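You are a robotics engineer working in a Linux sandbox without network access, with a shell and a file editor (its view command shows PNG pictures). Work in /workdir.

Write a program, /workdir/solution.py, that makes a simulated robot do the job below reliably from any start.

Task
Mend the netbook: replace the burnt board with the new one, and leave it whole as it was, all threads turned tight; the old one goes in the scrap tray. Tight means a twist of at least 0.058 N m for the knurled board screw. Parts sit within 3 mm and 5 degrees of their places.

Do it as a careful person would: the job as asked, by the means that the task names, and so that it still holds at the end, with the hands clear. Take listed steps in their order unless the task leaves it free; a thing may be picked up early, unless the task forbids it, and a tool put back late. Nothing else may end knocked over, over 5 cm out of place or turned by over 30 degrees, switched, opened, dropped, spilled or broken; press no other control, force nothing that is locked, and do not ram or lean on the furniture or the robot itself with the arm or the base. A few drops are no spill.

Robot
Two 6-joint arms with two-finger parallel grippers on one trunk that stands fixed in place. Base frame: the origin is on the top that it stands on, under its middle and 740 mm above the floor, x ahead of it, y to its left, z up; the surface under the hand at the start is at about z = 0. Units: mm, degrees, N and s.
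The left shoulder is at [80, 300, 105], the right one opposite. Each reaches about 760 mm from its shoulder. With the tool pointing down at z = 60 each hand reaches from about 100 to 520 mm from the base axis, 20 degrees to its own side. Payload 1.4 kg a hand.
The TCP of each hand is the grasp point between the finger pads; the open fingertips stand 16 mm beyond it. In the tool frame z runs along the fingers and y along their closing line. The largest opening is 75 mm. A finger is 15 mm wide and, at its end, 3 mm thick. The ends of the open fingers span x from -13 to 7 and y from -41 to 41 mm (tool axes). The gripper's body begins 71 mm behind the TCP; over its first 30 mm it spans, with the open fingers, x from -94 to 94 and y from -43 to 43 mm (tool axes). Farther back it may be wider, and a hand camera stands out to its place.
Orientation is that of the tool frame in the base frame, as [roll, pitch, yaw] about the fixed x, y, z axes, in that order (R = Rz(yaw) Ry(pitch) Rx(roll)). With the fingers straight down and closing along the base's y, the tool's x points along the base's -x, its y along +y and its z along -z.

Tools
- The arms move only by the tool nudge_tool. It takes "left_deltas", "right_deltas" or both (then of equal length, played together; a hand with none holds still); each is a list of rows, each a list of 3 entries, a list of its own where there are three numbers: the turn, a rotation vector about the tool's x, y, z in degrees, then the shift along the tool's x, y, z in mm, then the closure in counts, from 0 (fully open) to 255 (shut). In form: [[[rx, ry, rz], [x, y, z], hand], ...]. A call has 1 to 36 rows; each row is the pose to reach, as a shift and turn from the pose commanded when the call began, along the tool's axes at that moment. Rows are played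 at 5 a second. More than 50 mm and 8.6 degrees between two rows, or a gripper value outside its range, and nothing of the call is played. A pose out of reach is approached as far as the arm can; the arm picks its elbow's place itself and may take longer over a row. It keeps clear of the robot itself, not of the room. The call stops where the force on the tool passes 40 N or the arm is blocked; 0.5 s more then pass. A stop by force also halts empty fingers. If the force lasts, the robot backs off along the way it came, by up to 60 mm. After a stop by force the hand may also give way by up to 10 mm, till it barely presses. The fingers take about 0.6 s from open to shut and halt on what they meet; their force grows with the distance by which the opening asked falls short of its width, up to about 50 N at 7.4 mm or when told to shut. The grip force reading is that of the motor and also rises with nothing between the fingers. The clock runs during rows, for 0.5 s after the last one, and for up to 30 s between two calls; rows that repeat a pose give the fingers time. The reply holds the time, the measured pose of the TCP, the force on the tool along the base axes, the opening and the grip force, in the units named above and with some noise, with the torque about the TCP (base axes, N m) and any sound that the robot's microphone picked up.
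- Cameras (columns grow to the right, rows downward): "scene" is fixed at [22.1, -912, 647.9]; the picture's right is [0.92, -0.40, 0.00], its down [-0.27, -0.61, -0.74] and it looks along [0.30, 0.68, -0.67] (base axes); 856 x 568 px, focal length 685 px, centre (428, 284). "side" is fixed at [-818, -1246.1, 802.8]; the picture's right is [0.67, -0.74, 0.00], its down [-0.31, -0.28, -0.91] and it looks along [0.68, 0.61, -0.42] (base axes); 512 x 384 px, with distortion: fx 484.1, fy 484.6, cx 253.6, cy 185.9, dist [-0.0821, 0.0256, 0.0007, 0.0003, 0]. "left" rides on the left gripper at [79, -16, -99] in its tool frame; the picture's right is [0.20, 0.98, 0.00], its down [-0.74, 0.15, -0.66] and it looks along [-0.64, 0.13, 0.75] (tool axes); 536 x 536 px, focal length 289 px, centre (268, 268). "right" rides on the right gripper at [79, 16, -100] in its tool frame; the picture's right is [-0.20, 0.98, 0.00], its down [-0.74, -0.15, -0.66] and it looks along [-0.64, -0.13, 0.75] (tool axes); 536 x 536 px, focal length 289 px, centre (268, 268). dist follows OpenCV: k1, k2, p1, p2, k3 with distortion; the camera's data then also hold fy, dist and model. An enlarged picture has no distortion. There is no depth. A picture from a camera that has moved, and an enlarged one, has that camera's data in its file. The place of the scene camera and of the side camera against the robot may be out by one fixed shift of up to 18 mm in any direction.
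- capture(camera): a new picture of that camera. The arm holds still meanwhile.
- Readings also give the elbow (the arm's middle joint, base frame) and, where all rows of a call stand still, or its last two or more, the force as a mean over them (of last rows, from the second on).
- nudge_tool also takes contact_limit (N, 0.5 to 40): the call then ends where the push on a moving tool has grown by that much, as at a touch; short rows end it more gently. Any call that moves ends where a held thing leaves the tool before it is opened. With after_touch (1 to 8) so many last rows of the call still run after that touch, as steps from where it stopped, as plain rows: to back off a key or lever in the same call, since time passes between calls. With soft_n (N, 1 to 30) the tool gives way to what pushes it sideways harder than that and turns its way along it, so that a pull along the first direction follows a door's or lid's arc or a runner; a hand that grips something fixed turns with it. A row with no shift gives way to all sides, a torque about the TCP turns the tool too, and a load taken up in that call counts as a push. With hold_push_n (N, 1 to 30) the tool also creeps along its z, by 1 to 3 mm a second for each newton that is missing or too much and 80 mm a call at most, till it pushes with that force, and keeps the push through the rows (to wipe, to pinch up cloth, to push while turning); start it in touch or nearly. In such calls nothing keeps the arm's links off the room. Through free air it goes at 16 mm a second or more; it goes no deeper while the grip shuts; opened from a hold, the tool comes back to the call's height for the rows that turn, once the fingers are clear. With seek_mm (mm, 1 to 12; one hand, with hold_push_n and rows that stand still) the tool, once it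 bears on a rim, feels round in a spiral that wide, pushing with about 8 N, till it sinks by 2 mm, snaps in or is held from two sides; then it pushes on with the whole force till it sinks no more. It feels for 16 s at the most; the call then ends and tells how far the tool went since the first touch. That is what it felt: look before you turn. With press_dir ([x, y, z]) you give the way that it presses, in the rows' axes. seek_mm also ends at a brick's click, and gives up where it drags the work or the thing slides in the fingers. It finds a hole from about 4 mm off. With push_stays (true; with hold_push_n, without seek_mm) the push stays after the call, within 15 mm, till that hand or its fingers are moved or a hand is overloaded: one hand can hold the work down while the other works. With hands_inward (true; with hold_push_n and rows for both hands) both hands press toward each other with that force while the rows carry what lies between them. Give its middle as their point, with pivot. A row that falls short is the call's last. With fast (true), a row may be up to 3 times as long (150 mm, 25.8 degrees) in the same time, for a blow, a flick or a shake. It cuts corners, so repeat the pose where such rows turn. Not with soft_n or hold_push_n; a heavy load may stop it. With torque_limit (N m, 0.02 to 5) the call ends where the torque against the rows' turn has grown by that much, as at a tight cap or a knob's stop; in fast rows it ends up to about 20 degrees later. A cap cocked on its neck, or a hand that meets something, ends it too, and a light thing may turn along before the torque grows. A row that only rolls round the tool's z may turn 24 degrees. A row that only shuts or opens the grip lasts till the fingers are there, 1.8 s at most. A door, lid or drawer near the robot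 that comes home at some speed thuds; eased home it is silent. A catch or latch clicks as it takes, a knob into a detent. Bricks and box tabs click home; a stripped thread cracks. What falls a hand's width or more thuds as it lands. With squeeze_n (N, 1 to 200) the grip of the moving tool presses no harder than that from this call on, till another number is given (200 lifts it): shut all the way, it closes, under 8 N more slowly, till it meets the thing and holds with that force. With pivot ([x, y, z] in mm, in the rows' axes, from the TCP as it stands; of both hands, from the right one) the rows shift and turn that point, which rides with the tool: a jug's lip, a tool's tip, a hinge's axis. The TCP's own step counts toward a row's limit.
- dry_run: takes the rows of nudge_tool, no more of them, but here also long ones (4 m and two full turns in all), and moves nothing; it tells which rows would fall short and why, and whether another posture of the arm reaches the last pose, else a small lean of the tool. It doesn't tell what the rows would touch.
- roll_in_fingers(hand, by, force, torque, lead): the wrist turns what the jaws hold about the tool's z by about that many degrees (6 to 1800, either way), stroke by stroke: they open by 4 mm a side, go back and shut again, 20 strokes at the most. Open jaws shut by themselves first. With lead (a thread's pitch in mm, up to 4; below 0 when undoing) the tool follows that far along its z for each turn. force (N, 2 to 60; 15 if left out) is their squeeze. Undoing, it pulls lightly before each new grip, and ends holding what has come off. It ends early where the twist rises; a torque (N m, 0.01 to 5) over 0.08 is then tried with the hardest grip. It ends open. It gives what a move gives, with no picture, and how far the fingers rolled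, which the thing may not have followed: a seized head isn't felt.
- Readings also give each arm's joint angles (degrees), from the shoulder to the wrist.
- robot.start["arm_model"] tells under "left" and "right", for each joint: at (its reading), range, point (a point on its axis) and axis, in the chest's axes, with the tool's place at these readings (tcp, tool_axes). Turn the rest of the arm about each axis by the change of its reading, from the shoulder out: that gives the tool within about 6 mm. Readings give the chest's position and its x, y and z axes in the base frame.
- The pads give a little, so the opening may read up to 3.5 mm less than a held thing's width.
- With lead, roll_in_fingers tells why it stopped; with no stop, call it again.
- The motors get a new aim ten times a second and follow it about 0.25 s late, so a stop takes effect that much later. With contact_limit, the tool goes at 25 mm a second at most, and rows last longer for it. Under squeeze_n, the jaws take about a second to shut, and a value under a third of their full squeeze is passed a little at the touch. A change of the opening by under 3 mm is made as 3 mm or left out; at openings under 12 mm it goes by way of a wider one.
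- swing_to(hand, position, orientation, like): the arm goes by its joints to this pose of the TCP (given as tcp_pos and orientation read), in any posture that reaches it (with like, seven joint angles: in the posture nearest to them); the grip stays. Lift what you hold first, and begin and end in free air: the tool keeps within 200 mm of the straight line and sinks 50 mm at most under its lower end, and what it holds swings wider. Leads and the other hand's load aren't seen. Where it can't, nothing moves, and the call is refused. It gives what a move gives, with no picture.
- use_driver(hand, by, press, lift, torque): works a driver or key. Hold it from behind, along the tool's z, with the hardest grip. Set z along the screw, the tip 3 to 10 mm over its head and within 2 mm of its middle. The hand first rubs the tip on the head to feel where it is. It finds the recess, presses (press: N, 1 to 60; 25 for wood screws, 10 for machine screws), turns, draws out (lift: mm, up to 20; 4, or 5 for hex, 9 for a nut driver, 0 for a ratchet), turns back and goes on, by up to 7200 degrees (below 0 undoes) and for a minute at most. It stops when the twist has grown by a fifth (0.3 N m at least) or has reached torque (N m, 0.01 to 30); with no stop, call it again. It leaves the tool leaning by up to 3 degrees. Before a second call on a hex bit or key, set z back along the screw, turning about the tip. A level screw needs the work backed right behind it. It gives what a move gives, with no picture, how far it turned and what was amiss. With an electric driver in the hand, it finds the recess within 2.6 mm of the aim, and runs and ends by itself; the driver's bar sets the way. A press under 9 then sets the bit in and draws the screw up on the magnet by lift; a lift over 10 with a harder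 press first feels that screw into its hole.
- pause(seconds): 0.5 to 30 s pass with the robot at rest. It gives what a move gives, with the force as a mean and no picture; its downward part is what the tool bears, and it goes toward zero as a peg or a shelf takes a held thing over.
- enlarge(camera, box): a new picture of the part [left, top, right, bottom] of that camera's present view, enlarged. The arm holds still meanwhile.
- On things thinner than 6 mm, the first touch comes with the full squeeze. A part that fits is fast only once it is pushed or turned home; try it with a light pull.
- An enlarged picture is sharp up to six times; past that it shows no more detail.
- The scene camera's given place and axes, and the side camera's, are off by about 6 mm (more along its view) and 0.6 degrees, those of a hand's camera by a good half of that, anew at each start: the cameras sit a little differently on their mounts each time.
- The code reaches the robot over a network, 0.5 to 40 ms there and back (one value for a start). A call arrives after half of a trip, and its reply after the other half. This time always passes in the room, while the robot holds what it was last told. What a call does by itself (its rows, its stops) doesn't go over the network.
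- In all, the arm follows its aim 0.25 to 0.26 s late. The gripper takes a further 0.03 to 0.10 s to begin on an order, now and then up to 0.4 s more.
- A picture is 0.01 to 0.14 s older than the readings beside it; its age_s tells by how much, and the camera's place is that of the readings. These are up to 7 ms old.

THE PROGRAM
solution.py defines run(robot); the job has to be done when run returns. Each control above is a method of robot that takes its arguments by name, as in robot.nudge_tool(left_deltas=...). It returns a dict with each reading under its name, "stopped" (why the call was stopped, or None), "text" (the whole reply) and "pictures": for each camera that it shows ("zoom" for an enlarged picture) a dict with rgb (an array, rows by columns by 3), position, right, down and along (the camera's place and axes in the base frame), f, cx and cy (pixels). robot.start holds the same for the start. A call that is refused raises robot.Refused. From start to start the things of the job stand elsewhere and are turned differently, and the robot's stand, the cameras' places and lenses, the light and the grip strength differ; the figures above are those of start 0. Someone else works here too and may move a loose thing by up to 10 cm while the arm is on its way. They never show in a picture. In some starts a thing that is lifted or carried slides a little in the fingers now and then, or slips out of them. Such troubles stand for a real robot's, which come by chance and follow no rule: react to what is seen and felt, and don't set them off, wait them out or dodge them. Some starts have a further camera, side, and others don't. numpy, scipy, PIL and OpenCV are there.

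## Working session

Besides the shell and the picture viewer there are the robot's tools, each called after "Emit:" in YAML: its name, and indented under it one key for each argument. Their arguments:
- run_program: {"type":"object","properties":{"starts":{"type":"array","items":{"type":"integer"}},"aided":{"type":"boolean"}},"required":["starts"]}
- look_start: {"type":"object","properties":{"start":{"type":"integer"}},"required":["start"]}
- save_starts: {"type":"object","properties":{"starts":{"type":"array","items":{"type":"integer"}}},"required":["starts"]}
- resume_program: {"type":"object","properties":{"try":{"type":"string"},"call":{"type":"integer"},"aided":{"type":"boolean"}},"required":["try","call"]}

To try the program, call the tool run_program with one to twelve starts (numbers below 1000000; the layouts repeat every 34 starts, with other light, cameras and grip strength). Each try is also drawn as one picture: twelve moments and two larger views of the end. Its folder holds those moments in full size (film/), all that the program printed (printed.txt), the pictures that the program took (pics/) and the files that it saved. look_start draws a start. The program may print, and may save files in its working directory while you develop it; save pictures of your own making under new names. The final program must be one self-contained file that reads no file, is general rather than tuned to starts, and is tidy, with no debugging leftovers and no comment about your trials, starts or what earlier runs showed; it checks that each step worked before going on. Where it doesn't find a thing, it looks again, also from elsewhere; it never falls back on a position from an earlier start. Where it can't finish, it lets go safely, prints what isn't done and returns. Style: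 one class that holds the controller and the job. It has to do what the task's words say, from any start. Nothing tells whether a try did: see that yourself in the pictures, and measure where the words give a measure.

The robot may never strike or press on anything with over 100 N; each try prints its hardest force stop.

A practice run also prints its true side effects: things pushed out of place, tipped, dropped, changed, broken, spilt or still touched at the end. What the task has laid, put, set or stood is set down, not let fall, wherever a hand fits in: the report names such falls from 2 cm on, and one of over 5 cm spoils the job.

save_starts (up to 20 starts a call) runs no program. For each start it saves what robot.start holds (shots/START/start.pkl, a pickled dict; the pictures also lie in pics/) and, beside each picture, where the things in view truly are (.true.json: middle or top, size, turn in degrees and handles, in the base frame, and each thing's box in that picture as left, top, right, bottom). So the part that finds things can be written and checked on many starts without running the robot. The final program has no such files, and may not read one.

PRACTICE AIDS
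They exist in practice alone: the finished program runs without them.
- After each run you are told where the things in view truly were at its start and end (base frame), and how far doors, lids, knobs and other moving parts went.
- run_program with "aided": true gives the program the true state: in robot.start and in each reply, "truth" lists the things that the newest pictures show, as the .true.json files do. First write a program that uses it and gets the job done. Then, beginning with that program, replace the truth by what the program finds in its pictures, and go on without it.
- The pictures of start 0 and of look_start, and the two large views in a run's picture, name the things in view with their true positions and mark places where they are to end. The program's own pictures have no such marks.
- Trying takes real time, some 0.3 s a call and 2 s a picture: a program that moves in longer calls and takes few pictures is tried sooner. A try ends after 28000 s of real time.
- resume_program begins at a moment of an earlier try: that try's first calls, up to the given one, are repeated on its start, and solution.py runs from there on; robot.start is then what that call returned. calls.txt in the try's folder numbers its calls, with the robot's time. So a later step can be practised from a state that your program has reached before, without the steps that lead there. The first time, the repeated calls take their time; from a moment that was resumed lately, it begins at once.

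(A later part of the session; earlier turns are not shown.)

View /workdir/view/m1.jpg

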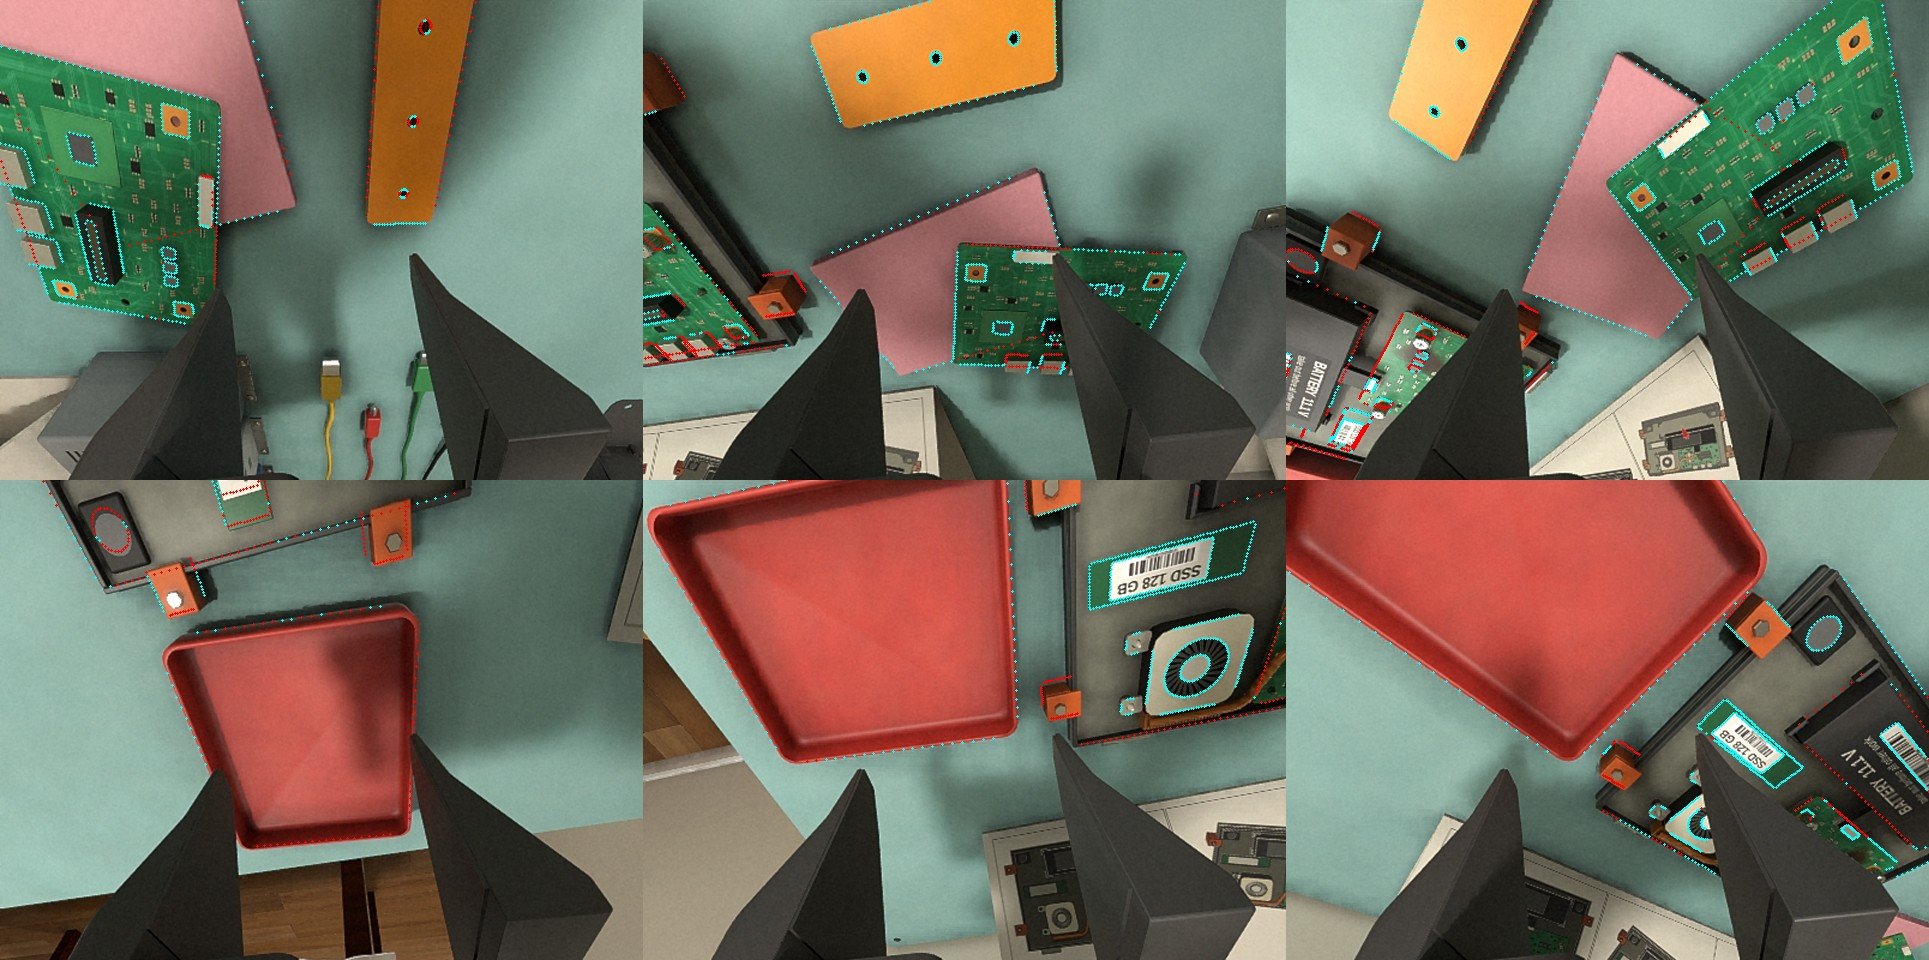

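```bash
cd /workdir; ls; ls src dev runs; wc -l src/*.py dev/*.py; cat src/a_geometry.py src/b_models.py
```

```text
__pycache__
dev
pics
runs
shots
solution.py
src
start0
view
dev:
arm1.py
arm2.py
ba.py
ba1.pkl
ba2.pkl
ba2.py
build.sh
fing.pkl
fing.py
fing2.py
harness.py
lib0.py
m2.py
mont.py
o1.py
ortho.py
r1.pkl
r1.py
refine.py
summ.py
t1.py
tools.py
x1.py

runs:
003_start3
004_start0
005_start0
005_start4
006_start4
007_start4

src:
a_geometry.py
b_models.py
c_vision.py
d_control.py
   76 src/a_geometry.py
   98 src/b_models.py
  152 src/c_vision.py
  204 src/d_control.py
   25 dev/arm1.py
   15 dev/arm2.py
   57 dev/ba.py
   17 dev/ba2.py
   67 dev/fing.py
    6 dev/fing2.py
   28 dev/harness.py
   29 dev/lib0.py
   26 dev/m2.py
   14 dev/mont.py
    5 dev/o1.py
   16 dev/ortho.py
   34 dev/r1.py
   68 dev/refine.py
   14 dev/summ.py
   13 dev/t1.py
   44 dev/tools.py
   28 dev/x1.py
 1036 total
"""Replace the burnt main board of a netbook, using the right arm and its hand camera.

All poses are 4 x 4 matrices in the bench frame: its origin lies on the table under the middle of
the clamped netbook, x points at the hinges and z up. Lengths are in mm, angles in degrees.
Things are found by fitting their measured outlines to the edges in the hand camera's pictures.
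The same pictures show where the hand truly is, which corrects the arm's readings.
"""
from types import SimpleNamespace

import cv2
import numpy as np
from scipy.optimize import least_squares
from scipy.spatial.transform import Rotation

inv = np.linalg.inv
norm = np.linalg.norm


# ---------------------------------------------------------------------------------- geometry

def rigid(shift=(0, 0, 0), turn=(0, 0, 0)):
    """The pose with this position and this rotation vector."""
    pose = np.eye(4)
    pose[:3, :3] = cv2.Rodrigues(np.radians(np.asarray(turn, float)))[0]
    pose[:3, 3] = shift
    return pose


def flat(x=0, y=0, z=0, yaw=0):
    return rigid((x, y, z), (0, 0, yaw))


def downward(x, y, z, yaw):
    """A tool pose with the fingers down; at yaw 0 the camera looks along +x."""
    return flat(x, y, z, yaw) @ np.diag([-1.0, 1, -1, 1])


def raised(pose, height):
    return flat(z=height) @ pose


def apply(pose, points):
    return np.asarray(points, float) @ pose[:3, :3].T + pose[:3, 3]


def gap(a, b):
    """The shift and the rotation vector that lead from pose b to pose a, in the outer axes."""
    turn = Rotation.from_matrix(a[:3, :3] @ b[:3, :3].T).as_rotvec(degrees=True)
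    return np.r_[a[:3, 3] - b[:3, 3], turn]


def moved(pose, step):
    """The pose after a step such as gap() gives."""
    result = rigid(turn=step[3:]) @ pose
    result[:3, 3] = pose[:3, 3] + step[:3]
    return result


def wrap(angle):
    return (angle + 180) % 360 - 180


def yaw_of(pose):
    return np.degrees(np.arctan2(-pose[0, 1], pose[1, 1]))


def tilt_of(pose):
    return np.degrees(np.arccos(min(1.0, abs(pose[2, 2]))))


def corners(x, y, dx, dy, low, high):
    """The eight corners of an upright block with this middle, size and range of heights."""
    return np.array([(x + i * dx / 2, y + j * dy / 2, z)
                     for i in (-1, 1) for j in (-1, 1) for z in (low, high)])


# ---------------------------------------------------------------------------------- outlines
# An outline has one row for each edge point: place (3), tangent (3), the mix of red, green and
# blue that is higher inside than outside (3), and from which side the edge can be seen (1).

LIGHT, DARK = (0.33, 0.34, 0.33), (-0.33, -0.34, -0.33)
GREEN, ORANGE, RED = (-0.6, 1, -0.4), (1, -0.5, -0.5), (0.7, -0.7, 0)
PALE, BLACK, LACQUER = (1, 0, 0), (0, -1, 0), (-0.9, 0.7, -0.4)
ANY, FAR, NEAR = 0, 1, -1


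def edge_rows(points, tangents, colour, side):
    count = len(points)
    return np.c_[points, np.broadcast_to(tangents, (count, 3)), np.tile((*colour, side), (count, 1))]


def line(colour, start, end, side=ANY, trim=0.0, spacing=1.5):
    start, end = np.array(start, float), np.array(end, float)
    length = norm(end - start)
    count = max(2, int((length - 2 * trim) / spacing))
    along = trim + (np.arange(count) + 0.5) * (length - 2 * trim) / count
    tangent = (end - start) / length
    return edge_rows(start + along[:, None] * tangent, tangent, colour, side)


def rectangle(colour, x, y, dx, dy, z, side=ANY, trim=0.3, spacing=1.5, omit=()):
    """A level rectangle; omit names sides to leave out, such as '+x'."""
    ring = [(x + i * dx / 2, y + j * dy / 2, z) for i, j in ((1, -1), (1, 1), (-1, 1), (-1, -1), (1, -1))]
    return np.vstack([line(colour, a, b, side, trim, spacing)
                      for a, b, name in zip(ring, ring[1:], ('+x', '+y', '-x', '-y')) if name not in omit])


def circle(colour, x, y, radius, z, side=ANY, spacing=1.5):
    angles = np.linspace(0, 2 * np.pi, max(12, int(2 * np.pi * radius / spacing)), endpoint=False)
    cos, sin = np.cos(angles), np.sin(angles)
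    return edge_rows(np.c_[x + radius * cos, y + radius * sin, z + 0 * cos], np.c_[-sin, cos, 0 * cos],
                     colour, side)


def block(colour, x, y, dx, dy, low, high, **options):
    """The silhouette of an upright block: the far edges of its top, the near ones of its foot."""
    return np.vstack([rectangle(colour, x, y, dx, dy, high, FAR, **options),
                      rectangle(colour, x, y, dx, dy, low, NEAR, **options)])


def placed(pose, outline):
    return np.c_[apply(pose, outline[:, :3]), outline[:, 3:6] @ pose[:3, :3].T, outline[:, 6:]]


# The silhouette of a finger in the tool frame, with y counted outward from its pad.
FINGER = np.array([(7.1, 19.77, -43.02), (6.76, 7.63, -13.39), (6.54, 2.92, 13.61), (7.27, 1.65, 13.3),
                   (6.16, -0.04, 13.71), (-4.27, 0, 13.87), (-16.72, 0.03, 0.2), (-42.3, 1.81, -27.64)])
FINGER_ROOT = np.array([(-70, 4, -60), (7, 4, -75), (7, 32, -75), (7, 28, -58)])


def finger(points, sign, opening):
    return points * (1, sign, 1) + (0, sign * opening / 2, 0)


def fingers_outline(opening):
    paths = [finger(FINGER, sign, opening)[::sign] for sign in (-1, 1)]
    return np.vstack([line(DARK, a, b) for path in paths for a, b in zip(path, path[1:])])


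# Each part has its origin in the middle of its underside, and its axes as it sits in the netbook.
SCREW_HOLES = [(-30, -52), (-30, 52), (37, 52)]
BOARD = SimpleNamespace(
    seat=flat(35, 48, 15), face=1.6,
    outline=np.vstack(
        [rectangle(LACQUER, 0, 0, 96, 126, 1.6, trim=4, spacing=2.5),
         block(BLACK, 8, 14, 12, 40, 1.6, 12.3, trim=1), rectangle(PALE, 8, 14, 4.1, 34.1, 12.65, spacing=3),
         block(PALE, 42, -18, 12, 16, 1.6, 7.4, omit=['+x'])]
        + [block(PALE, 41, y, 14, 14, 1.6, 7.9, omit=['+x']) for y in (6, 26)]
        + [rectangle(PALE, -24.5, y, 6.9, 6.6, 4.4) for y in (11.9, 20.9, 29.9)]
        + [rectangle(ORANGE, x, y, 11.2, 11.2, 1.7) for x, y in SCREW_HOLES]),
    solids=[corners(0, 0, 96, 126, 0, 1.6), corners(8, 14, 12, 40, 0, 12.6), corners(41, 4, 14, 60, 0, 8)])
COOLER = SimpleNamespace(
    seat=flat(45, -62, 12), face=14,
    outline=np.vstack(
        [rectangle(LIGHT, 0, 0, 52.2, 52.2, 14, trim=9), circle(DARK, 0, 0, 17.25, 14),
         circle(LIGHT, 0, 0, 7.85, 13), rectangle(ORANGE, 0, 78, 28.1, 28.1, 8.65),
         rectangle(LIGHT, 0, 78, 34, 10, 9.7)]
        + [rectangle(LIGHT, x, -33.3, 11.2, 10.4, 7.05, trim=2.5, omit=['+y']) for x in (-20, 20)]),
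    solids=[corners(5, 0, 64, 52, 0, 15), corners(0, -33, 52, 11, 6, 7), corners(0, 78, 34, 28, 6, 13),
            corners(16, 45, 38, 40, 9, 16)])
BATTERY = SimpleNamespace(
    seat=flat(-55, 10, 10), face=16.3,
    outline=np.vstack(
        [rectangle(LIGHT, -10.77, -14.05, 10.2, 73, 16.4), rectangle(LIGHT, 45.8, 18, 5.6, 18.1, 14.7, spacing=1),
         block(DARK, 0, 0, 48, 160, 0, 15.6, trim=2, spacing=5)]),
    solids=[corners(0, 0, 48, 160, 0, 16.4), corners(36, 18, 26, 20, 5, 15)])
CASE = np.vstack(
    [rectangle(GREEN, -8, -80, 21.9, 79.8, 11.7), rectangle(LIGHT, -7.95, -83.9, 18.1, 50.1, 12.2),
     rectangle(DARK, 0, 0, 180, 260, 16, FAR, trim=3, spacing=4)]
    + [circle(LIGHT, -71.9, y, 8, 15.3) for y in (-109.9, 109.9)]
    + [block(ORANGE, x, y, 18, 22, 0, 18.5, trim=1.5, omit=['+y' if y < 0 else '-y'])
       for x in (-54, 54) for y in (-137, 137)])
```

```bash
cd /workdir; cat src/c_vision.py src/d_control.py
```

```text
# ------------------------------------------------------------------------------------ vision

def make_view(picture, camera):
    """A picture with its gradients, its camera's pose and a mask of what is hidden in it."""
    image = cv2.GaussianBlur(np.asarray(picture['rgb'], np.float32), (0, 0), 0.7)
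    return SimpleNamespace(
        image=image, camera=camera, f=picture['f'], centre=np.array([picture['cx'], picture['cy']]) - 0.5,
        du=cv2.Scharr(image, -1, 1, 0) / 32, dv=cv2.Scharr(image, -1, 0, 1) / 32,
        hidden=np.zeros(image.shape[:2], np.uint8))


def project(view, points):
    """The pixels and the depths of points."""
    local = apply(inv(view.camera), points)
    depth = np.maximum(local[..., 2], 1.0)
    return view.centre + view.f * local[..., :2] / depth[..., None], depth


def sample(image, pixels, outside=0):
    grid = np.clip(pixels, -9999, 9999).astype(np.float32).reshape(len(pixels), -1, 2)
    values = cv2.remap(image, grid, None, cv2.INTER_LINEAR, borderValue=(outside,) * 4)
    return values.reshape(pixels.shape[:-1] + image.shape[2:])


def hide(view, points, margin=1.0):
    """Mask the hull of these points, and a margin in mm round it."""
    pixels, depth = project(view, points)
    hull = cv2.convexHull(np.clip(pixels, -9999, 9999).round().astype(np.int32))
    cv2.fillConvexPoly(view.hidden, hull, 255)
    cv2.polylines(view.hidden, [hull], True, 255, max(1, int(2 * margin * view.f / max(depth.max(), 50))))


def behind(view, *things):
    """A copy of the view in which these (pose, solids) hide what lies behind them."""
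    copy = SimpleNamespace(**vars(view))
    copy.hidden = view.hidden.copy()
    for pose, solids in things:
        for solid in solids:
            hide(copy, apply(pose, solid))
    return copy


def in_sight(view, outline, pose):
    """The rows of an outline that can be seen, with their pixels, outward normals and pixels per mm."""
    points, tangents = apply(pose, outline[:, :3]), outline[:, 3:6] @ pose[:3, :3].T
    pixels, depth = project(view, points)
    along = project(view, points + 0.1 * tangents)[0] - pixels
    normals = along[:, ::-1] * (-1, 1) / (norm(along, axis=1, keepdims=True) + 1e-9)
    away = np.sum(np.cross(tangents, pose[:3, 2]) * (points - view.camera[:3, 3]), axis=1)
    seen = (depth > 20) & (away * outline[:, 9] >= 0) & (sample(view.hidden, pixels, 255) == 0)
    return outline[seen], pixels[seen], normals[seen], view.f / depth[seen]


def edge_offsets(view, colours, pixels, normals, reach):
    """How many pixels along each normal the best fitting edge lies, and whether there is one."""
    steps = np.arange(-np.ceil(reach.max()) - 1, np.ceil(reach.max()) + 1.1, 0.5)
    probes = pixels[:, None] + steps[:, None] * normals[:, None]
    du, dv = (np.einsum('nsc,nc->ns', sample(g, probes), colours) for g in (view.du, view.dv))
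    across = -(du * normals[:, :1] + dv * normals[:, 1:])
    askew = np.abs(du * normals[:, 1:] - dv * normals[:, :1])
    faint = 1.2 + 0.015 * sample(view.image, probes).mean(axis=2)
    peak = ((across >= np.roll(across, 1, 1)) & (across >= np.roll(across, -1, 1)) & (across > faint)
            & (askew < 0.6 * across) & (np.abs(steps) <= reach[:, None]) & (sample(view.hidden, probes, 255) == 0))
    merit = np.where(peak, np.sqrt(np.abs(across)) * (1 - 0.5 * (steps / reach[:, None]) ** 2), 0)
    rows, best = np.arange(len(pixels)), np.clip(merit.argmax(axis=1), 2, len(steps) - 3)
    before, at, after = (across[rows, best + k] for k in (-2, 0, 2))
    fraction = np.clip(0.5 * (before - after) / np.minimum(before - 2 * at + after, -1e-6), -0.7, 0.7)
    return steps[best] + fraction, peak.any(axis=1)


def fit(view, outline, guess, slack=(2, 1), reach=3.0, pivot=None):
    """Fit an outline to the picture, starting from a guess of its pose.

    slack is how far the guess may be off (mm and degrees, or all six) about the pivot, reach how
    far an edge is sought at first. The result has the pose, its information matrix about the pivot,
    the count of points that lie on an edge, and their share of those in sight.
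    """
    pivot = guess[:3, 3] if pivot is None else pivot
    prior = np.diag(np.repeat(np.asarray(slack, float), 6 // len(slack)) ** -2)
    result = SimpleNamespace(pose=guess, information=prior, count=0, share=0.0)
    step = np.zeros(6)
    for span in [*np.geomspace(reach, 0.8, 2 + int(2.5 * np.log(reach / 0.8))), 0.8]:
        rows, pixels, normals, scale = in_sight(view, outline, result.pose)
        if len(rows) < 8:
            result.count, result.share = 0, 0.0
            break
        offsets, found = edge_offsets(view, rows[:, 6:9], pixels, normals, np.maximum(span * scale, 1.5))
        edges = pixels + offsets[:, None] * normals
        fuzz = np.maximum(0.25, 0.5 / scale)
        for _ in range(3):
            points = apply(result.pose, rows[:, :3])
            pixels = project(view, points)[0]
            miss = np.sum((edges - pixels) * normals, axis=1) / scale
            pull = np.c_[normals, -np.sum(normals * (pixels - view.centre), axis=1) / view.f] @ view.camera[:3, :3].T
            slope = np.c_[pull, np.radians(np.cross(points - pivot - step[:3], pull))]
            spread = np.maximum(fuzz, span / 3)
            weight = found / (spread * (1 + (miss / spread) ** 2)) ** 2
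            result.information = prior + slope.T @ (slope * weight[:, None])
            step += np.linalg.solve(result.information, slope.T @ (weight * miss) - prior @ step)
            result.pose = rigid(pivot + step[:3], step[3:]) @ rigid(-pivot) @ guess
        result.count = int(np.sum(found & (np.abs(miss) < 1.6 * fuzz)))
        result.share = result.count / len(rows)
    return result


def top_view(view, height, middle, radius, cell):
    """The picture as seen from above at this height (rows: x, columns: y), and where it is valid."""
    axis = np.arange(-radius, radius + cell / 2, cell)
    grid = np.stack(np.broadcast_arrays(middle[0] + axis[:, None], middle[1] + axis, height), axis=-1)
    pixels, depth = project(view, grid)
    return sample(view.image, pixels), (depth > 20) & (sample(view.hidden, pixels, 255) == 0)


def candidates(view, outline, z, face, middle, radius, yaws, count=3, cell=2.0):
    """The level poses at height z whose outline best matches the picture, seen from above."""
    pad = int(norm(outline[:, :2], axis=1).max() / cell) + 2
    size = 2 * int(radius / cell) + 1
    image, valid = top_view(view, z + face, middle, (size // 2 + pad) * cell, cell)
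    valid = cv2.erode(valid.astype(np.uint8), np.ones((5, 5), np.uint8))
    image = cv2.GaussianBlur(image, (0, 0), 0.7)
    outline = outline[::max(1, len(outline) // 160)]
    colours, colour_of = np.unique(outline[:, 6:9], axis=0, return_inverse=True)
    maps = []
    for colour in colours:
        channel = image @ colour.astype(np.float32)
        dx, dy = cv2.Scharr(channel, -1, 0, 1) / 32, cv2.Scharr(channel, -1, 1, 0) / 32
        strength = np.hypot(dx, dy)
        strength = valid * np.clip(strength / (2 + 0.04 * image.mean(axis=2)) - 0.3, 0, 1)
        heading = np.arctan2(-dx, dy)
        for k in range(16):
            match = strength * np.maximum(np.cos(heading - k * np.pi / 8), 0) ** 6
            match = cv2.GaussianBlur(cv2.dilate(match.astype(np.float32), np.ones((3, 3))), (0, 0), 0.8)
            maps.append(match - 0.7 * cv2.blur(match, (15, 15)))
    peaks = []
    for yaw in yaws:
        turned = placed(flat(yaw=yaw), outline)
        starts = np.round(turned[:, :2] / cell).astype(int) + pad
        headings = np.round(np.arctan2(turned[:, 4], turned[:, 3]) * 8 / np.pi).astype(int) % 16
        score = np.zeros((size, size), np.float32)
        for (i, j), k in zip(starts, 16 * colour_of.ravel() + headings):
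            score += maps[k][i:i + size, j:j + size]
        for _ in range(2):
            i, j = np.unravel_index(score.argmax(), score.shape)
            peaks.append((score[i, j], middle[0] + (i - size // 2) * cell, middle[1] + (j - size // 2) * cell, yaw))
            score[max(0, i - 6):i + 7, max(0, j - 6):j + 7] = 0
    poses = []
    for _, x, y, yaw in sorted(peaks, reverse=True):
        if len(poses) < count and all(norm(gap(flat(x, y, z, yaw), other)) > 13 for other in poses):
            poses.append(flat(x, y, z, yaw))
    return poses


# ----------------------------------------------------------------------------- robot and job

MOVING_JOINTS = [0, 1, 3, 4, 5, 6]
WIDEST = 75.0
CRUISE = 75.0


class NetbookRepair:
    """The controller of the right arm, and the job."""

    def __init__(self, robot):
        self.robot = robot
        start = robot.start
        model = start['arm_model']['right']
        chest = rigid(start['chest position'])
        chest[:3, :3] = Rotation.from_matrix(np.transpose(start['chest axes'])).as_matrix()
        axes = np.array(model['axis'])[MOVING_JOINTS] @ chest[:3, :3].T
        self.axes = axes / norm(axes, axis=1, keepdims=True)
        self.anchors = apply(chest, model['point'])[MOVING_JOINTS]
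        self.ranges = np.array(model['range'])[MOVING_JOINTS]
        self.home_joints = np.array(model['at'])[MOVING_JOINTS]
        self.home = chest @ self.frame(model['tcp'], model['tool_axes'])
        self.take(start)
        self.command = self.read
        self.opening = WIDEST
        picture = start['pictures']['right']
        self.lens = {key: picture[key] for key in ('f', 'cx', 'cy')}
        self.mount = inv(self.read) @ self.frame(picture['position'],
                                                 [picture[key] for key in ('right', 'down', 'along')])
        self.base = np.eye(4)
        self.offsets = np.zeros(6)
        self.play = np.zeros(6)
        self.samples = []

    # ------------------------------------------------------------------------ kinematics

    @staticmethod
    def frame(position, axes):
        return rigid(position, Rotation.from_matrix(np.transpose(axes)).as_rotvec(degrees=True))

    def chain(self, joints):
        """The tool's pose in the base frame at these joint angles, and its change per degree of each."""
        pose, axes, anchors = np.eye(4), [], []
        for axis, anchor, angle in zip(self.axes, self.anchors, joints - self.home_joints):
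            axes.append(pose[:3, :3] @ axis)
            anchors.append(apply(pose, anchor))
            pose = pose @ rigid(anchor, axis * angle) @ rigid(-anchor)
        pose = pose @ self.home
        return pose, np.c_[np.radians(np.cross(axes, pose[:3, 3] - anchors)), axes].T

    def solve(self, pose, seed=None):
        """The joint angles for a tool pose in the base frame, or None where the arm is too short."""
        if seed is None:
            x, y, _ = apply(pose @ inv(self.home), self.anchors[5]) - self.anchors[0]
            swing = np.degrees(np.arctan2(y, x))
            seed = (swing, 20, 90, 70, 90, wrap(swing - yaw_of(pose)))
        joints = np.array(seed, float)
        for _ in range(30):
            reached, slope = self.chain(joints)
            miss = gap(pose, reached)
            if norm(miss) < 1e-3:
                return joints
            step = np.linalg.solve(slope.T @ slope + 1e-5 * np.eye(6), slope.T @ miss)
            joints += step / max(1, np.abs(step).max() / 20)
        return None

    def joints_for(self, target, seed=None):
        """The readings of the joints at which the hand truly has this pose, or None."""
        joints = self.solve(inv(self.base) @ target, seed)
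        return None if joints is None else joints - self.offsets - self.play

    def freedom(self, target):
        """How many degrees the joint that is nearest to its end has left at this pose."""
        joints = self.joints_for(target)
        if joints is None:
            return -90.0
        return min(np.min(joints - self.ranges[:, 0]), np.min(self.ranges[:, 1] - joints), joints[2] - 25)

    @property
    def hand(self):
        """The true pose of the tool."""
        return self.base @ self.chain(self.joints + self.offsets + self.play)[0]

    def learn(self, hand):
        """Take in that the tool truly has this pose: refit the joints' zeros and the robot's place."""
        if all(norm(self.joints - joints) > 6 for joints, _ in self.samples):
            self.samples.append((self.joints, hand))
            trust = np.array([2, 2, 3, 6, 6, 6.0])
            prior = np.c_[np.diag([1, 1, 0.7, 0.3, 0.5, 0.5]), np.zeros((6, 4))]
            for _ in range(3):
                slopes, misses = [prior], [-prior[:, :6] @ self.offsets]
                for joints, seen in self.samples:
                    pose, slope = self.chain(joints + self.offsets)
                    slopes.append(trust[:, None] * np.c_[slope, np.eye(6, 3), slope[:, 0]])
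                    misses.append(trust * gap(inv(self.base) @ seen, pose))
                step = np.linalg.lstsq(np.vstack(slopes), np.concatenate(misses), rcond=None)[0]
                self.offsets = self.offsets + step[:6]
                self.base = (self.base @ rigid(self.anchors[0] + step[6:9], self.axes[0] * step[9])
                             @ rigid(-self.anchors[0]))
        self.settle(hand)

    def settle(self, hand):
        """Put what the arm's model doesn't explain of this true pose down to the play in its gears."""
        joints = self.solve(inv(self.base) @ hand, self.joints)
        if joints is not None:
            self.play = joints - self.joints - self.offsets

    # ---------------------------------------------------------------------------- motion

    def take(self, reply):
        self.reply = reply
        turn = Rotation.from_euler('xyz', reply['right_orientation'], degrees=True).as_rotvec(degrees=True)
        self.read = rigid(reply['right_tcp_pos'], turn)
        angles = np.array(reply['right_joint angles'])[MOVING_JOINTS]
        joints = self.solve(self.read, angles)
        self.joints = angles if joints is None else joints
        self.width = reply['right_width']

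    def send(self, poses, **limits):
        """Play these poses of the readings' frame as rows. Tells whether all were played."""
        closure = int(round(255 * (1 - self.opening / WIDEST)))
        for first in range(0, len(poses), 36):
            batch = poses[first:first + 36]
            steps = [gap(inv(self.command) @ pose, np.eye(4)).round(3).tolist() for pose in batch]
            self.take(self.robot.nudge_tool(right_deltas=[[s[3:], s[:3], closure] for s in steps], **limits))
            self.command = self.read if self.reply['stopped'] else batch[-1]
            if self.reply['stopped']:
                return False
        return True

    @staticmethod
    def straight(start, end, stride):
        step = gap(end, start)
        count = int(max(norm(step[:3]) / stride, norm(step[3:]) / 7)) + 1
        return [moved(start, step * k / count) for k in range(1, count + 1)]

    def aim_for(self, target):
        """The pose to command so that the hand truly gets to the target."""
        joints = self.joints_for(target)
        if joints is None:
            raise RuntimeError('a pose is out of reach')
        return self.chain(np.clip(joints, *self.ranges.T))[0]

    def move(self, target, stride=15.0, **limits):
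        """Go in a straight line, at most a stride in each row."""
        return self.send(self.straight(self.command, self.aim_for(target), stride), **limits)

    def travel(self, target, height=CRUISE):
        """Go up to a safe height, swing over by the joints, and come down to the target."""
        hand = self.hand
        up = self.aim_for(raised(hand, max(0, height - hand[2, 3])))
        self.play = np.zeros(6)
        over = self.aim_for(raised(target, max(0, height - target[2, 3])))
        first, last = self.solve(up), self.solve(over)
        swing = [self.chain(joints)[0] for joints in np.linspace(first, last, 11)]
        steps = np.array([gap(b, a) for a, b in zip(swing, swing[1:])])
        count = int(10 * max(norm(steps[:, :3], axis=1).max() / 35, norm(steps[:, 3:], axis=1).max() / 8)) + 1
        path = self.straight(self.command, up, 20)
        path += [self.chain(joints)[0] for joints in np.linspace(first, last, count + 1)[1:]]
        if not self.send(path + self.straight(over, self.aim_for(target), 15)):
            raise RuntimeError('the arm was stopped on its way: %s' % self.reply['stopped'])

    def fingers(self, opening, **limits):
        self.opening = opening
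        self.send([self.command], **limits)

    # --------------------------------------------------------------------------- looking

    def look(self, at=None, zoom=1.0):
        """A picture from the hand, whole or enlarged round a point, with the gripper masked."""
        camera = self.hand @ self.mount
        if at is None:
            picture = self.robot.capture(camera='right')['pictures']['right']
        else:
            half = np.array([self.lens['cx'], self.lens['cy']])
            local = apply(inv(camera), at)
            middle = np.clip(half + self.lens['f'] * local[:2] / local[2], half / zoom, 2 * half - half / zoom)
            box = np.r_[middle - half / zoom, middle + half / zoom].round().astype(int).tolist()
            picture = self.robot.enlarge(camera='right', box=box)['pictures']['zoom']
        view = make_view(picture, camera)
        for sign in (-1, 1):
            for part in (FINGER[1:7], np.vstack([FINGER[[0, 1, 6, 7]], FINGER_ROOT])):
                hide(view, apply(self.hand, finger(part, sign, self.width)))
        hide(view, apply(self.hand, corners(-43, 0, 104, 130, -95, -69)))
        return view

    def calibrate_camera(self):
        """Find how the camera sits on the hand, from the outline of the open fingers."""
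        view = self.look(apply(self.hand, (0, 0, -10)), 1.6)
        view.camera = self.mount
        view.hidden[:] = 0
        outline = fingers_outline(self.width)
        _, _, normals, _ = in_sight(view, outline, np.eye(4))
        outline = in_sight(view, outline, np.eye(4))[0]
        shade = cv2.GaussianBlur(np.log(view.image.mean(axis=2) + 10), (0, 0), 2)
        shifts = np.mgrid[-15:15.1:1.5, -9:9.1:1.5, -15:15.1:1.5].reshape(3, -1).T
        pixels = project(view, outline[:, :3] + shifts[:, None])[0]
        contrast = sample(shade, pixels + 5 * normals) - sample(shade, pixels - 5 * normals)
        shift = shifts[np.clip(contrast, -0.5, 0.5).mean(axis=1).argmax()]
        found = fit(view, fingers_outline(self.width), rigid(shift), (10, 0.4), 3, self.mount[:3, 3])
        if found.share > 0.75:
            self.mount = inv(found.pose) @ self.mount
        return found
```

```bash
cd /workdir; cat dev/build.sh dev/harness.py dev/x1.py dev/tools.py dev/mont.py; nproc; free -g
```

```text
#!/bin/bash
# usage: build.sh [extra dev files...]
cd /workdir; cat src/*.py "$@" > solution.py; python3 -m py_compile solution.py

# ======== development harness
import pickle, time, os, traceback
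np.set_printoptions(precision=2,suppress=True,linewidth=220)
class Spy:
    def __init__(s,robot,n=0): s._r=robot; s.start=robot.start; s.Refused=robot.Refused; s.n=n; s.log=[]; s.job=None; s.truth=None
    def __getattr__(s,name):
        def call(**k):
            j=s.job; cmd=j.command.copy()
            r=getattr(s._r,name)(**k); s.n+=1; s.truth=r.get('truth')
            e=dict(n=s.n,name=name,args=k,cmd=cmd,reply={a:b for a,b in r.items() if a!='pictures'})
            if r.get('pictures'):
                p=dict(list(r['pictures'].values())[0]); os.makedirs('v',exist_ok=True); cv2.imwrite('v/%d.png'%s.n,p.pop('rgb')[...,::-1])
                e.update(pic=p,hand=j.hand,mount=j.mount,joints=j.joints,width=j.width)
            s.log.append(e); return r
        return call
    def true(s,name): return [(t['centre'],t['yaw'],t['tilt']) for t in s.truth or [] if name in t['name'] and 'centre' in t]
def checkpoint(job,label):
    pickle.dump({k:v for k,v in vars(job).items() if k!='robot'},open('state_%d.pkl'%job.robot.n,'wb')); print('## checkpoint',label,'call',job.robot.n,'t',job.reply['clock'])
def session(robot,body,resume=None):
    spy=Spy(robot,resume[1] if resume else 0)
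    if resume:
        job=NetbookRepair.__new__(NetbookRepair); vars(job).update(pickle.load(open('/workdir/runs/%s/state_%d.pkl'%resume,'rb'))); job.robot=spy
    else: job=NetbookRepair(spy)
    spy.job=job; t=time.time()
    try: body(job)
    except Exception: print(traceback.format_exc())
    checkpoint(job,'end'); pickle.dump(spy.log,open('log.pkl','wb')); print('real time',round(time.time()-t))
WHOLE=np.vstack([CASE]+[placed(p.seat,p.outline) for p in (BOARD,COOLER,BATTERY)])
def sight(j,model=WHOLE,slack=(3,1),reach=4,view=None):
    v=view or j.look(); f=fit(v,model,np.eye(4),slack,reach,j.hand[:3,3]); h=inv(f.pose)@j.hand
    print(j.robot.n,'sight',f.count,round(f.share,2),gap(h,j.hand),'at',h[:3,3])
    if f.share>.5 and f.count>300: j.learn(h); v.camera=j.hand@j.mount
    return v
def body(j):
    j.travel(downward(270,-300,140,0))
    v=j.look(); cs=candidates(v,WHOLE,0,20,(300,-300),150,np.arange(-180,180,3))
    b=max([fit(v,WHOLE,c,(10,4),8,j.hand[:3,3]) for c in cs],key=lambda f:f.count); print(b.count,b.share)
    cam=inv(b.pose)@v.camera
    j.travel(downward(170,-500,100,-90))
    m=j.mount; f=j.calibrate_camera(); print('mount',f.count,f.share,gap(j.mount,m))
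    j.base=flat(*inv(b.pose)[:2,3],0,yaw_of(inv(b.pose))); j.base=inv(flat(*b.pose[:2,3],0,yaw_of(b.pose)))
    j.travel(downward(-40,0,130,-45)); sight(j,slack=(10,4),reach=8)
    for p in ((20,20,80,-90),(0,0,70,0),(0,60,130,90),(0,310,75,100),(30,260,80,0),(10,240,50,-50),(0,220,70,-60),(50,240,90,-40),(10,-200,120,-90),(20,-200,130,0),(20,-180,100,50),(0,-140,130,80)):
        j.travel(downward(*p)); sight(j)
    j.opening=10
    j.travel(downward(-110,40,30,0)); sight(j)
    checkpoint(j,'over table')
    for z in np.arange(19,9,-1.):
        j.move(downward(-110,40,z,0)); sight(j); print('   aim',z,j.reply['right_contact_force'],j.read[2,3],j.command[2,3])
        if j.reply['right_contact_force'][2]>9: break
    j.move(downward(-110,40,30,0))
    print(j.move(downward(-110,40,8,0),stride=3,contact_limit=6),j.reply['text']); sight(j)
    j.send([j.command]); print(j.reply['right_contact_force'],gap(j.read,j.command))
    j.move(downward(-110,40,70,0));print(j.reply['right_contact_force'],gap(j.read,j.command))
def run(robot): session(robot,body)
import pickle,json,time,glob,sys
for f in sorted(glob.glob('/workdir/src/[abc]_*.py')): exec(open(f).read())
np.set_printoptions(precision=2,suppress=True,linewidth=200)
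_logs={}
def rundir(run): return glob.glob('/workdir/runs/%s*'%run)[0] if not glob.glob('/workdir/runs/%s'%run) else '/workdir/runs/%s'%run
def getlog(run):
    if run not in _logs: _logs[run]={e['n']:e for e in pickle.load(open(rundir(run)+'/log.pkl','rb'))}
    return _logs[run]
def getview(run,n,mask=True):
    e=getlog(run)[n]; p=dict(e['pic'],rgb=cv2.imread(rundir(run)+'/v/%d.png'%n)[...,::-1]); h=e['hand']
    v=make_view(p,h@e['mount']); v.rgb=p['rgb']; v.hand=h; v.mount=e['mount']; v.width=e['width']
    if mask:
        for sign in (-1,1):
            for part in (FINGER[1:7], np.vstack([FINGER[[0, 1, 6, 7]], FINGER_ROOT])): hide(v, apply(h, finger(part, sign, e['width'])))
        hide(v, apply(h, corners(-43, 0, 104, 130, -95, -69)))
    return v
def overlay(v,items,s=1.5):
    im=cv2.resize(v.rgb[...,::-1],None,fx=s,fy=s,interpolation=cv2.INTER_CUBIC)
    for o,T in items:
        rows,px,n,sc=in_sight(v,o,T)
        if not len(px): continue
        off,ok=edge_offsets(v,rows[:,6:9],px,n,np.maximum(.8*sc,1.5)); ok&=abs(off/sc)<1.6*np.maximum(.25,.5/sc)
        for u,k in zip((px+.5)*s,ok): cv2.circle(im,(int(u[0]),int(u[1])),1,(255,255,0) if k else (0,0,255),-1)
    return im
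def tile(ims,cols,out='/workdir/view/m1.jpg'):
    ims=list(ims); ims+=[np.zeros_like(ims[0])]*(-len(ims)%cols)
    cv2.imwrite(out,np.vstack([np.hstack(ims[i:i+cols]) for i in range(0,len(ims),cols)]),[cv2.IMWRITE_JPEG_QUALITY,90])
def shape_fit(views,fn,x0,spans=(5,3,2,1,.8),prior=.02):
    """fn(x)->outline with a constant number of rows"""
    x=np.array(x0,float)
    for span in spans:
        O=fn(x); O=np.c_[O,np.arange(len(O))]; M=[]
        for v in views:
            rows,px,n,sc=in_sight(v,O,np.eye(4))
            if len(rows)==0: continue
            off,ok=edge_offsets(v,rows[:,6:9],px,n,np.maximum(span*sc,1.5)); M.append((v,rows[ok,10].astype(int),(px+off[:,None]*n)[ok],n[ok],sc[ok]))
        def res(y):
            P=fn(y)[:,:3]; return np.concatenate([np.sum((project(v,P[i])[0]-e)*n,1)/sc for v,i,e,n,sc in M]+[(y-x0)*prior])
        s=least_squares(res,x,loss='cauchy',f_scale=span/4); x=s.x
    return x,len(s.fun),float(np.median(abs(s.fun)))
def urect(col,x,y,dx,dy,z,side=ANY,n=20,trim=.08,omit=()):
    O=rectangle(col,0,0,1,1,0,side,trim,(1-2*trim)/n,omit); O[:,:3]=O[:,:3]*[dx,dy,1]+[x,y,z]; return O
def ucirc(col,x,y,r,z,side=ANY):
    O=circle(col,0,0,1,0,side,.3); O[:,:3]=O[:,:3]*r+[x,y,z]; return O
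import sys,cv2,numpy as np
out=sys.argv[1]; cols=int(sys.argv[2]); w=int(sys.argv[3]); files=sys.argv[4:]
ims=[]
for f in files:
    im=cv2.imread(f); h=int(im.shape[0]*w/im.shape[1]); im=cv2.resize(im,(w,h),interpolation=cv2.INTER_AREA if w<im.shape[1] else cv2.INTER_CUBIC)
    lab='/'.join(p for p in f.split('/')[-3:] if p!='pics')
    cv2.putText(im,lab,(3,14),0,0.45,(0,0,0),3);cv2.putText(im,lab,(3,14),0,0.45,(0,255,255),1)
    ims.append(im)
H=max(i.shape[0] for i in ims)
rows=(len(ims)+cols-1)//cols
M=np.zeros((rows*H,cols*w,3),np.uint8)
for k,im in enumerate(ims):
    r,c=divmod(k,cols); M[r*H:r*H+im.shape[0],c*w:(c+1)*w]=im
cv2.imwrite(out,M)
2
               total        used        free      shared  buff/cache   available
Mem:               3           0           3           0           0           3
Swap:              0           0           0
```

View /workdir/start0/pics/000_scene.png

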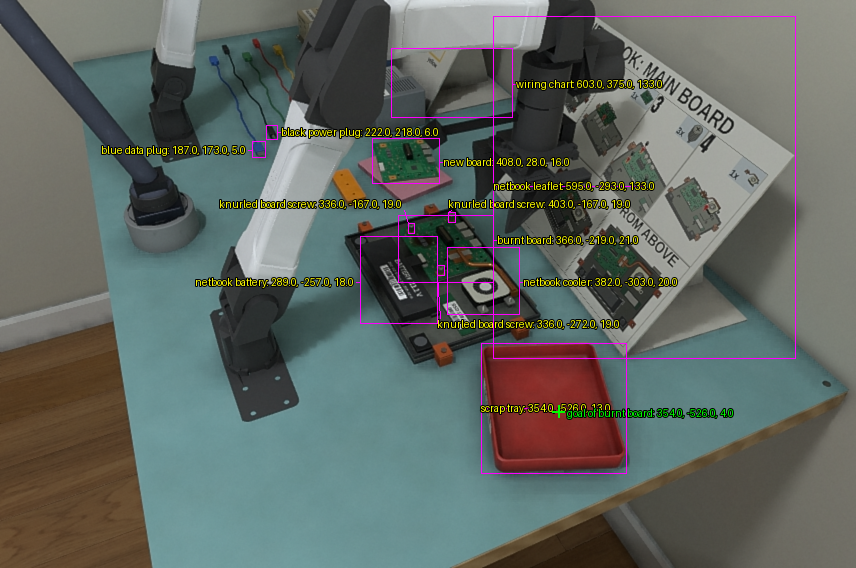

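```bash
cd /workdir; ls runs/007_start4 runs/007_start4/v; python3 dev/mont.py view/m1.jpg 3 536 $(ls runs/007_start4/v/*.png | sort -V | head -8 | tail -6); cat shots/0/*right*.true.json 2>/dev/null | head -c 1500; ls shots/0 shots/0/pics
```

```text
runs/007_start4:
calls.txt
film
film.png
log.pkl
pics
printed.txt
solution.py
state_32.pkl
state_51.pkl
v

runs/007_start4/v:
10.png
12.png
14.png
16.png
18.png
2.png
20.png
22.png
24.png
26.png
28.png
30.png
32.png
34.png
36.png
38.png
4.png
40.png
42.png
44.png
46.png
49.png
6.png
8.png
shots/0:
pics
start.pkl

shots/0/pics:
000_left.json
000_left.png
000_left.true.json
000_right.json
000_right.png
000_right.true.json
000_scene.json
000_scene.png
000_scene.true.json
000_side.json
000_side.png
000_side.true.json
```

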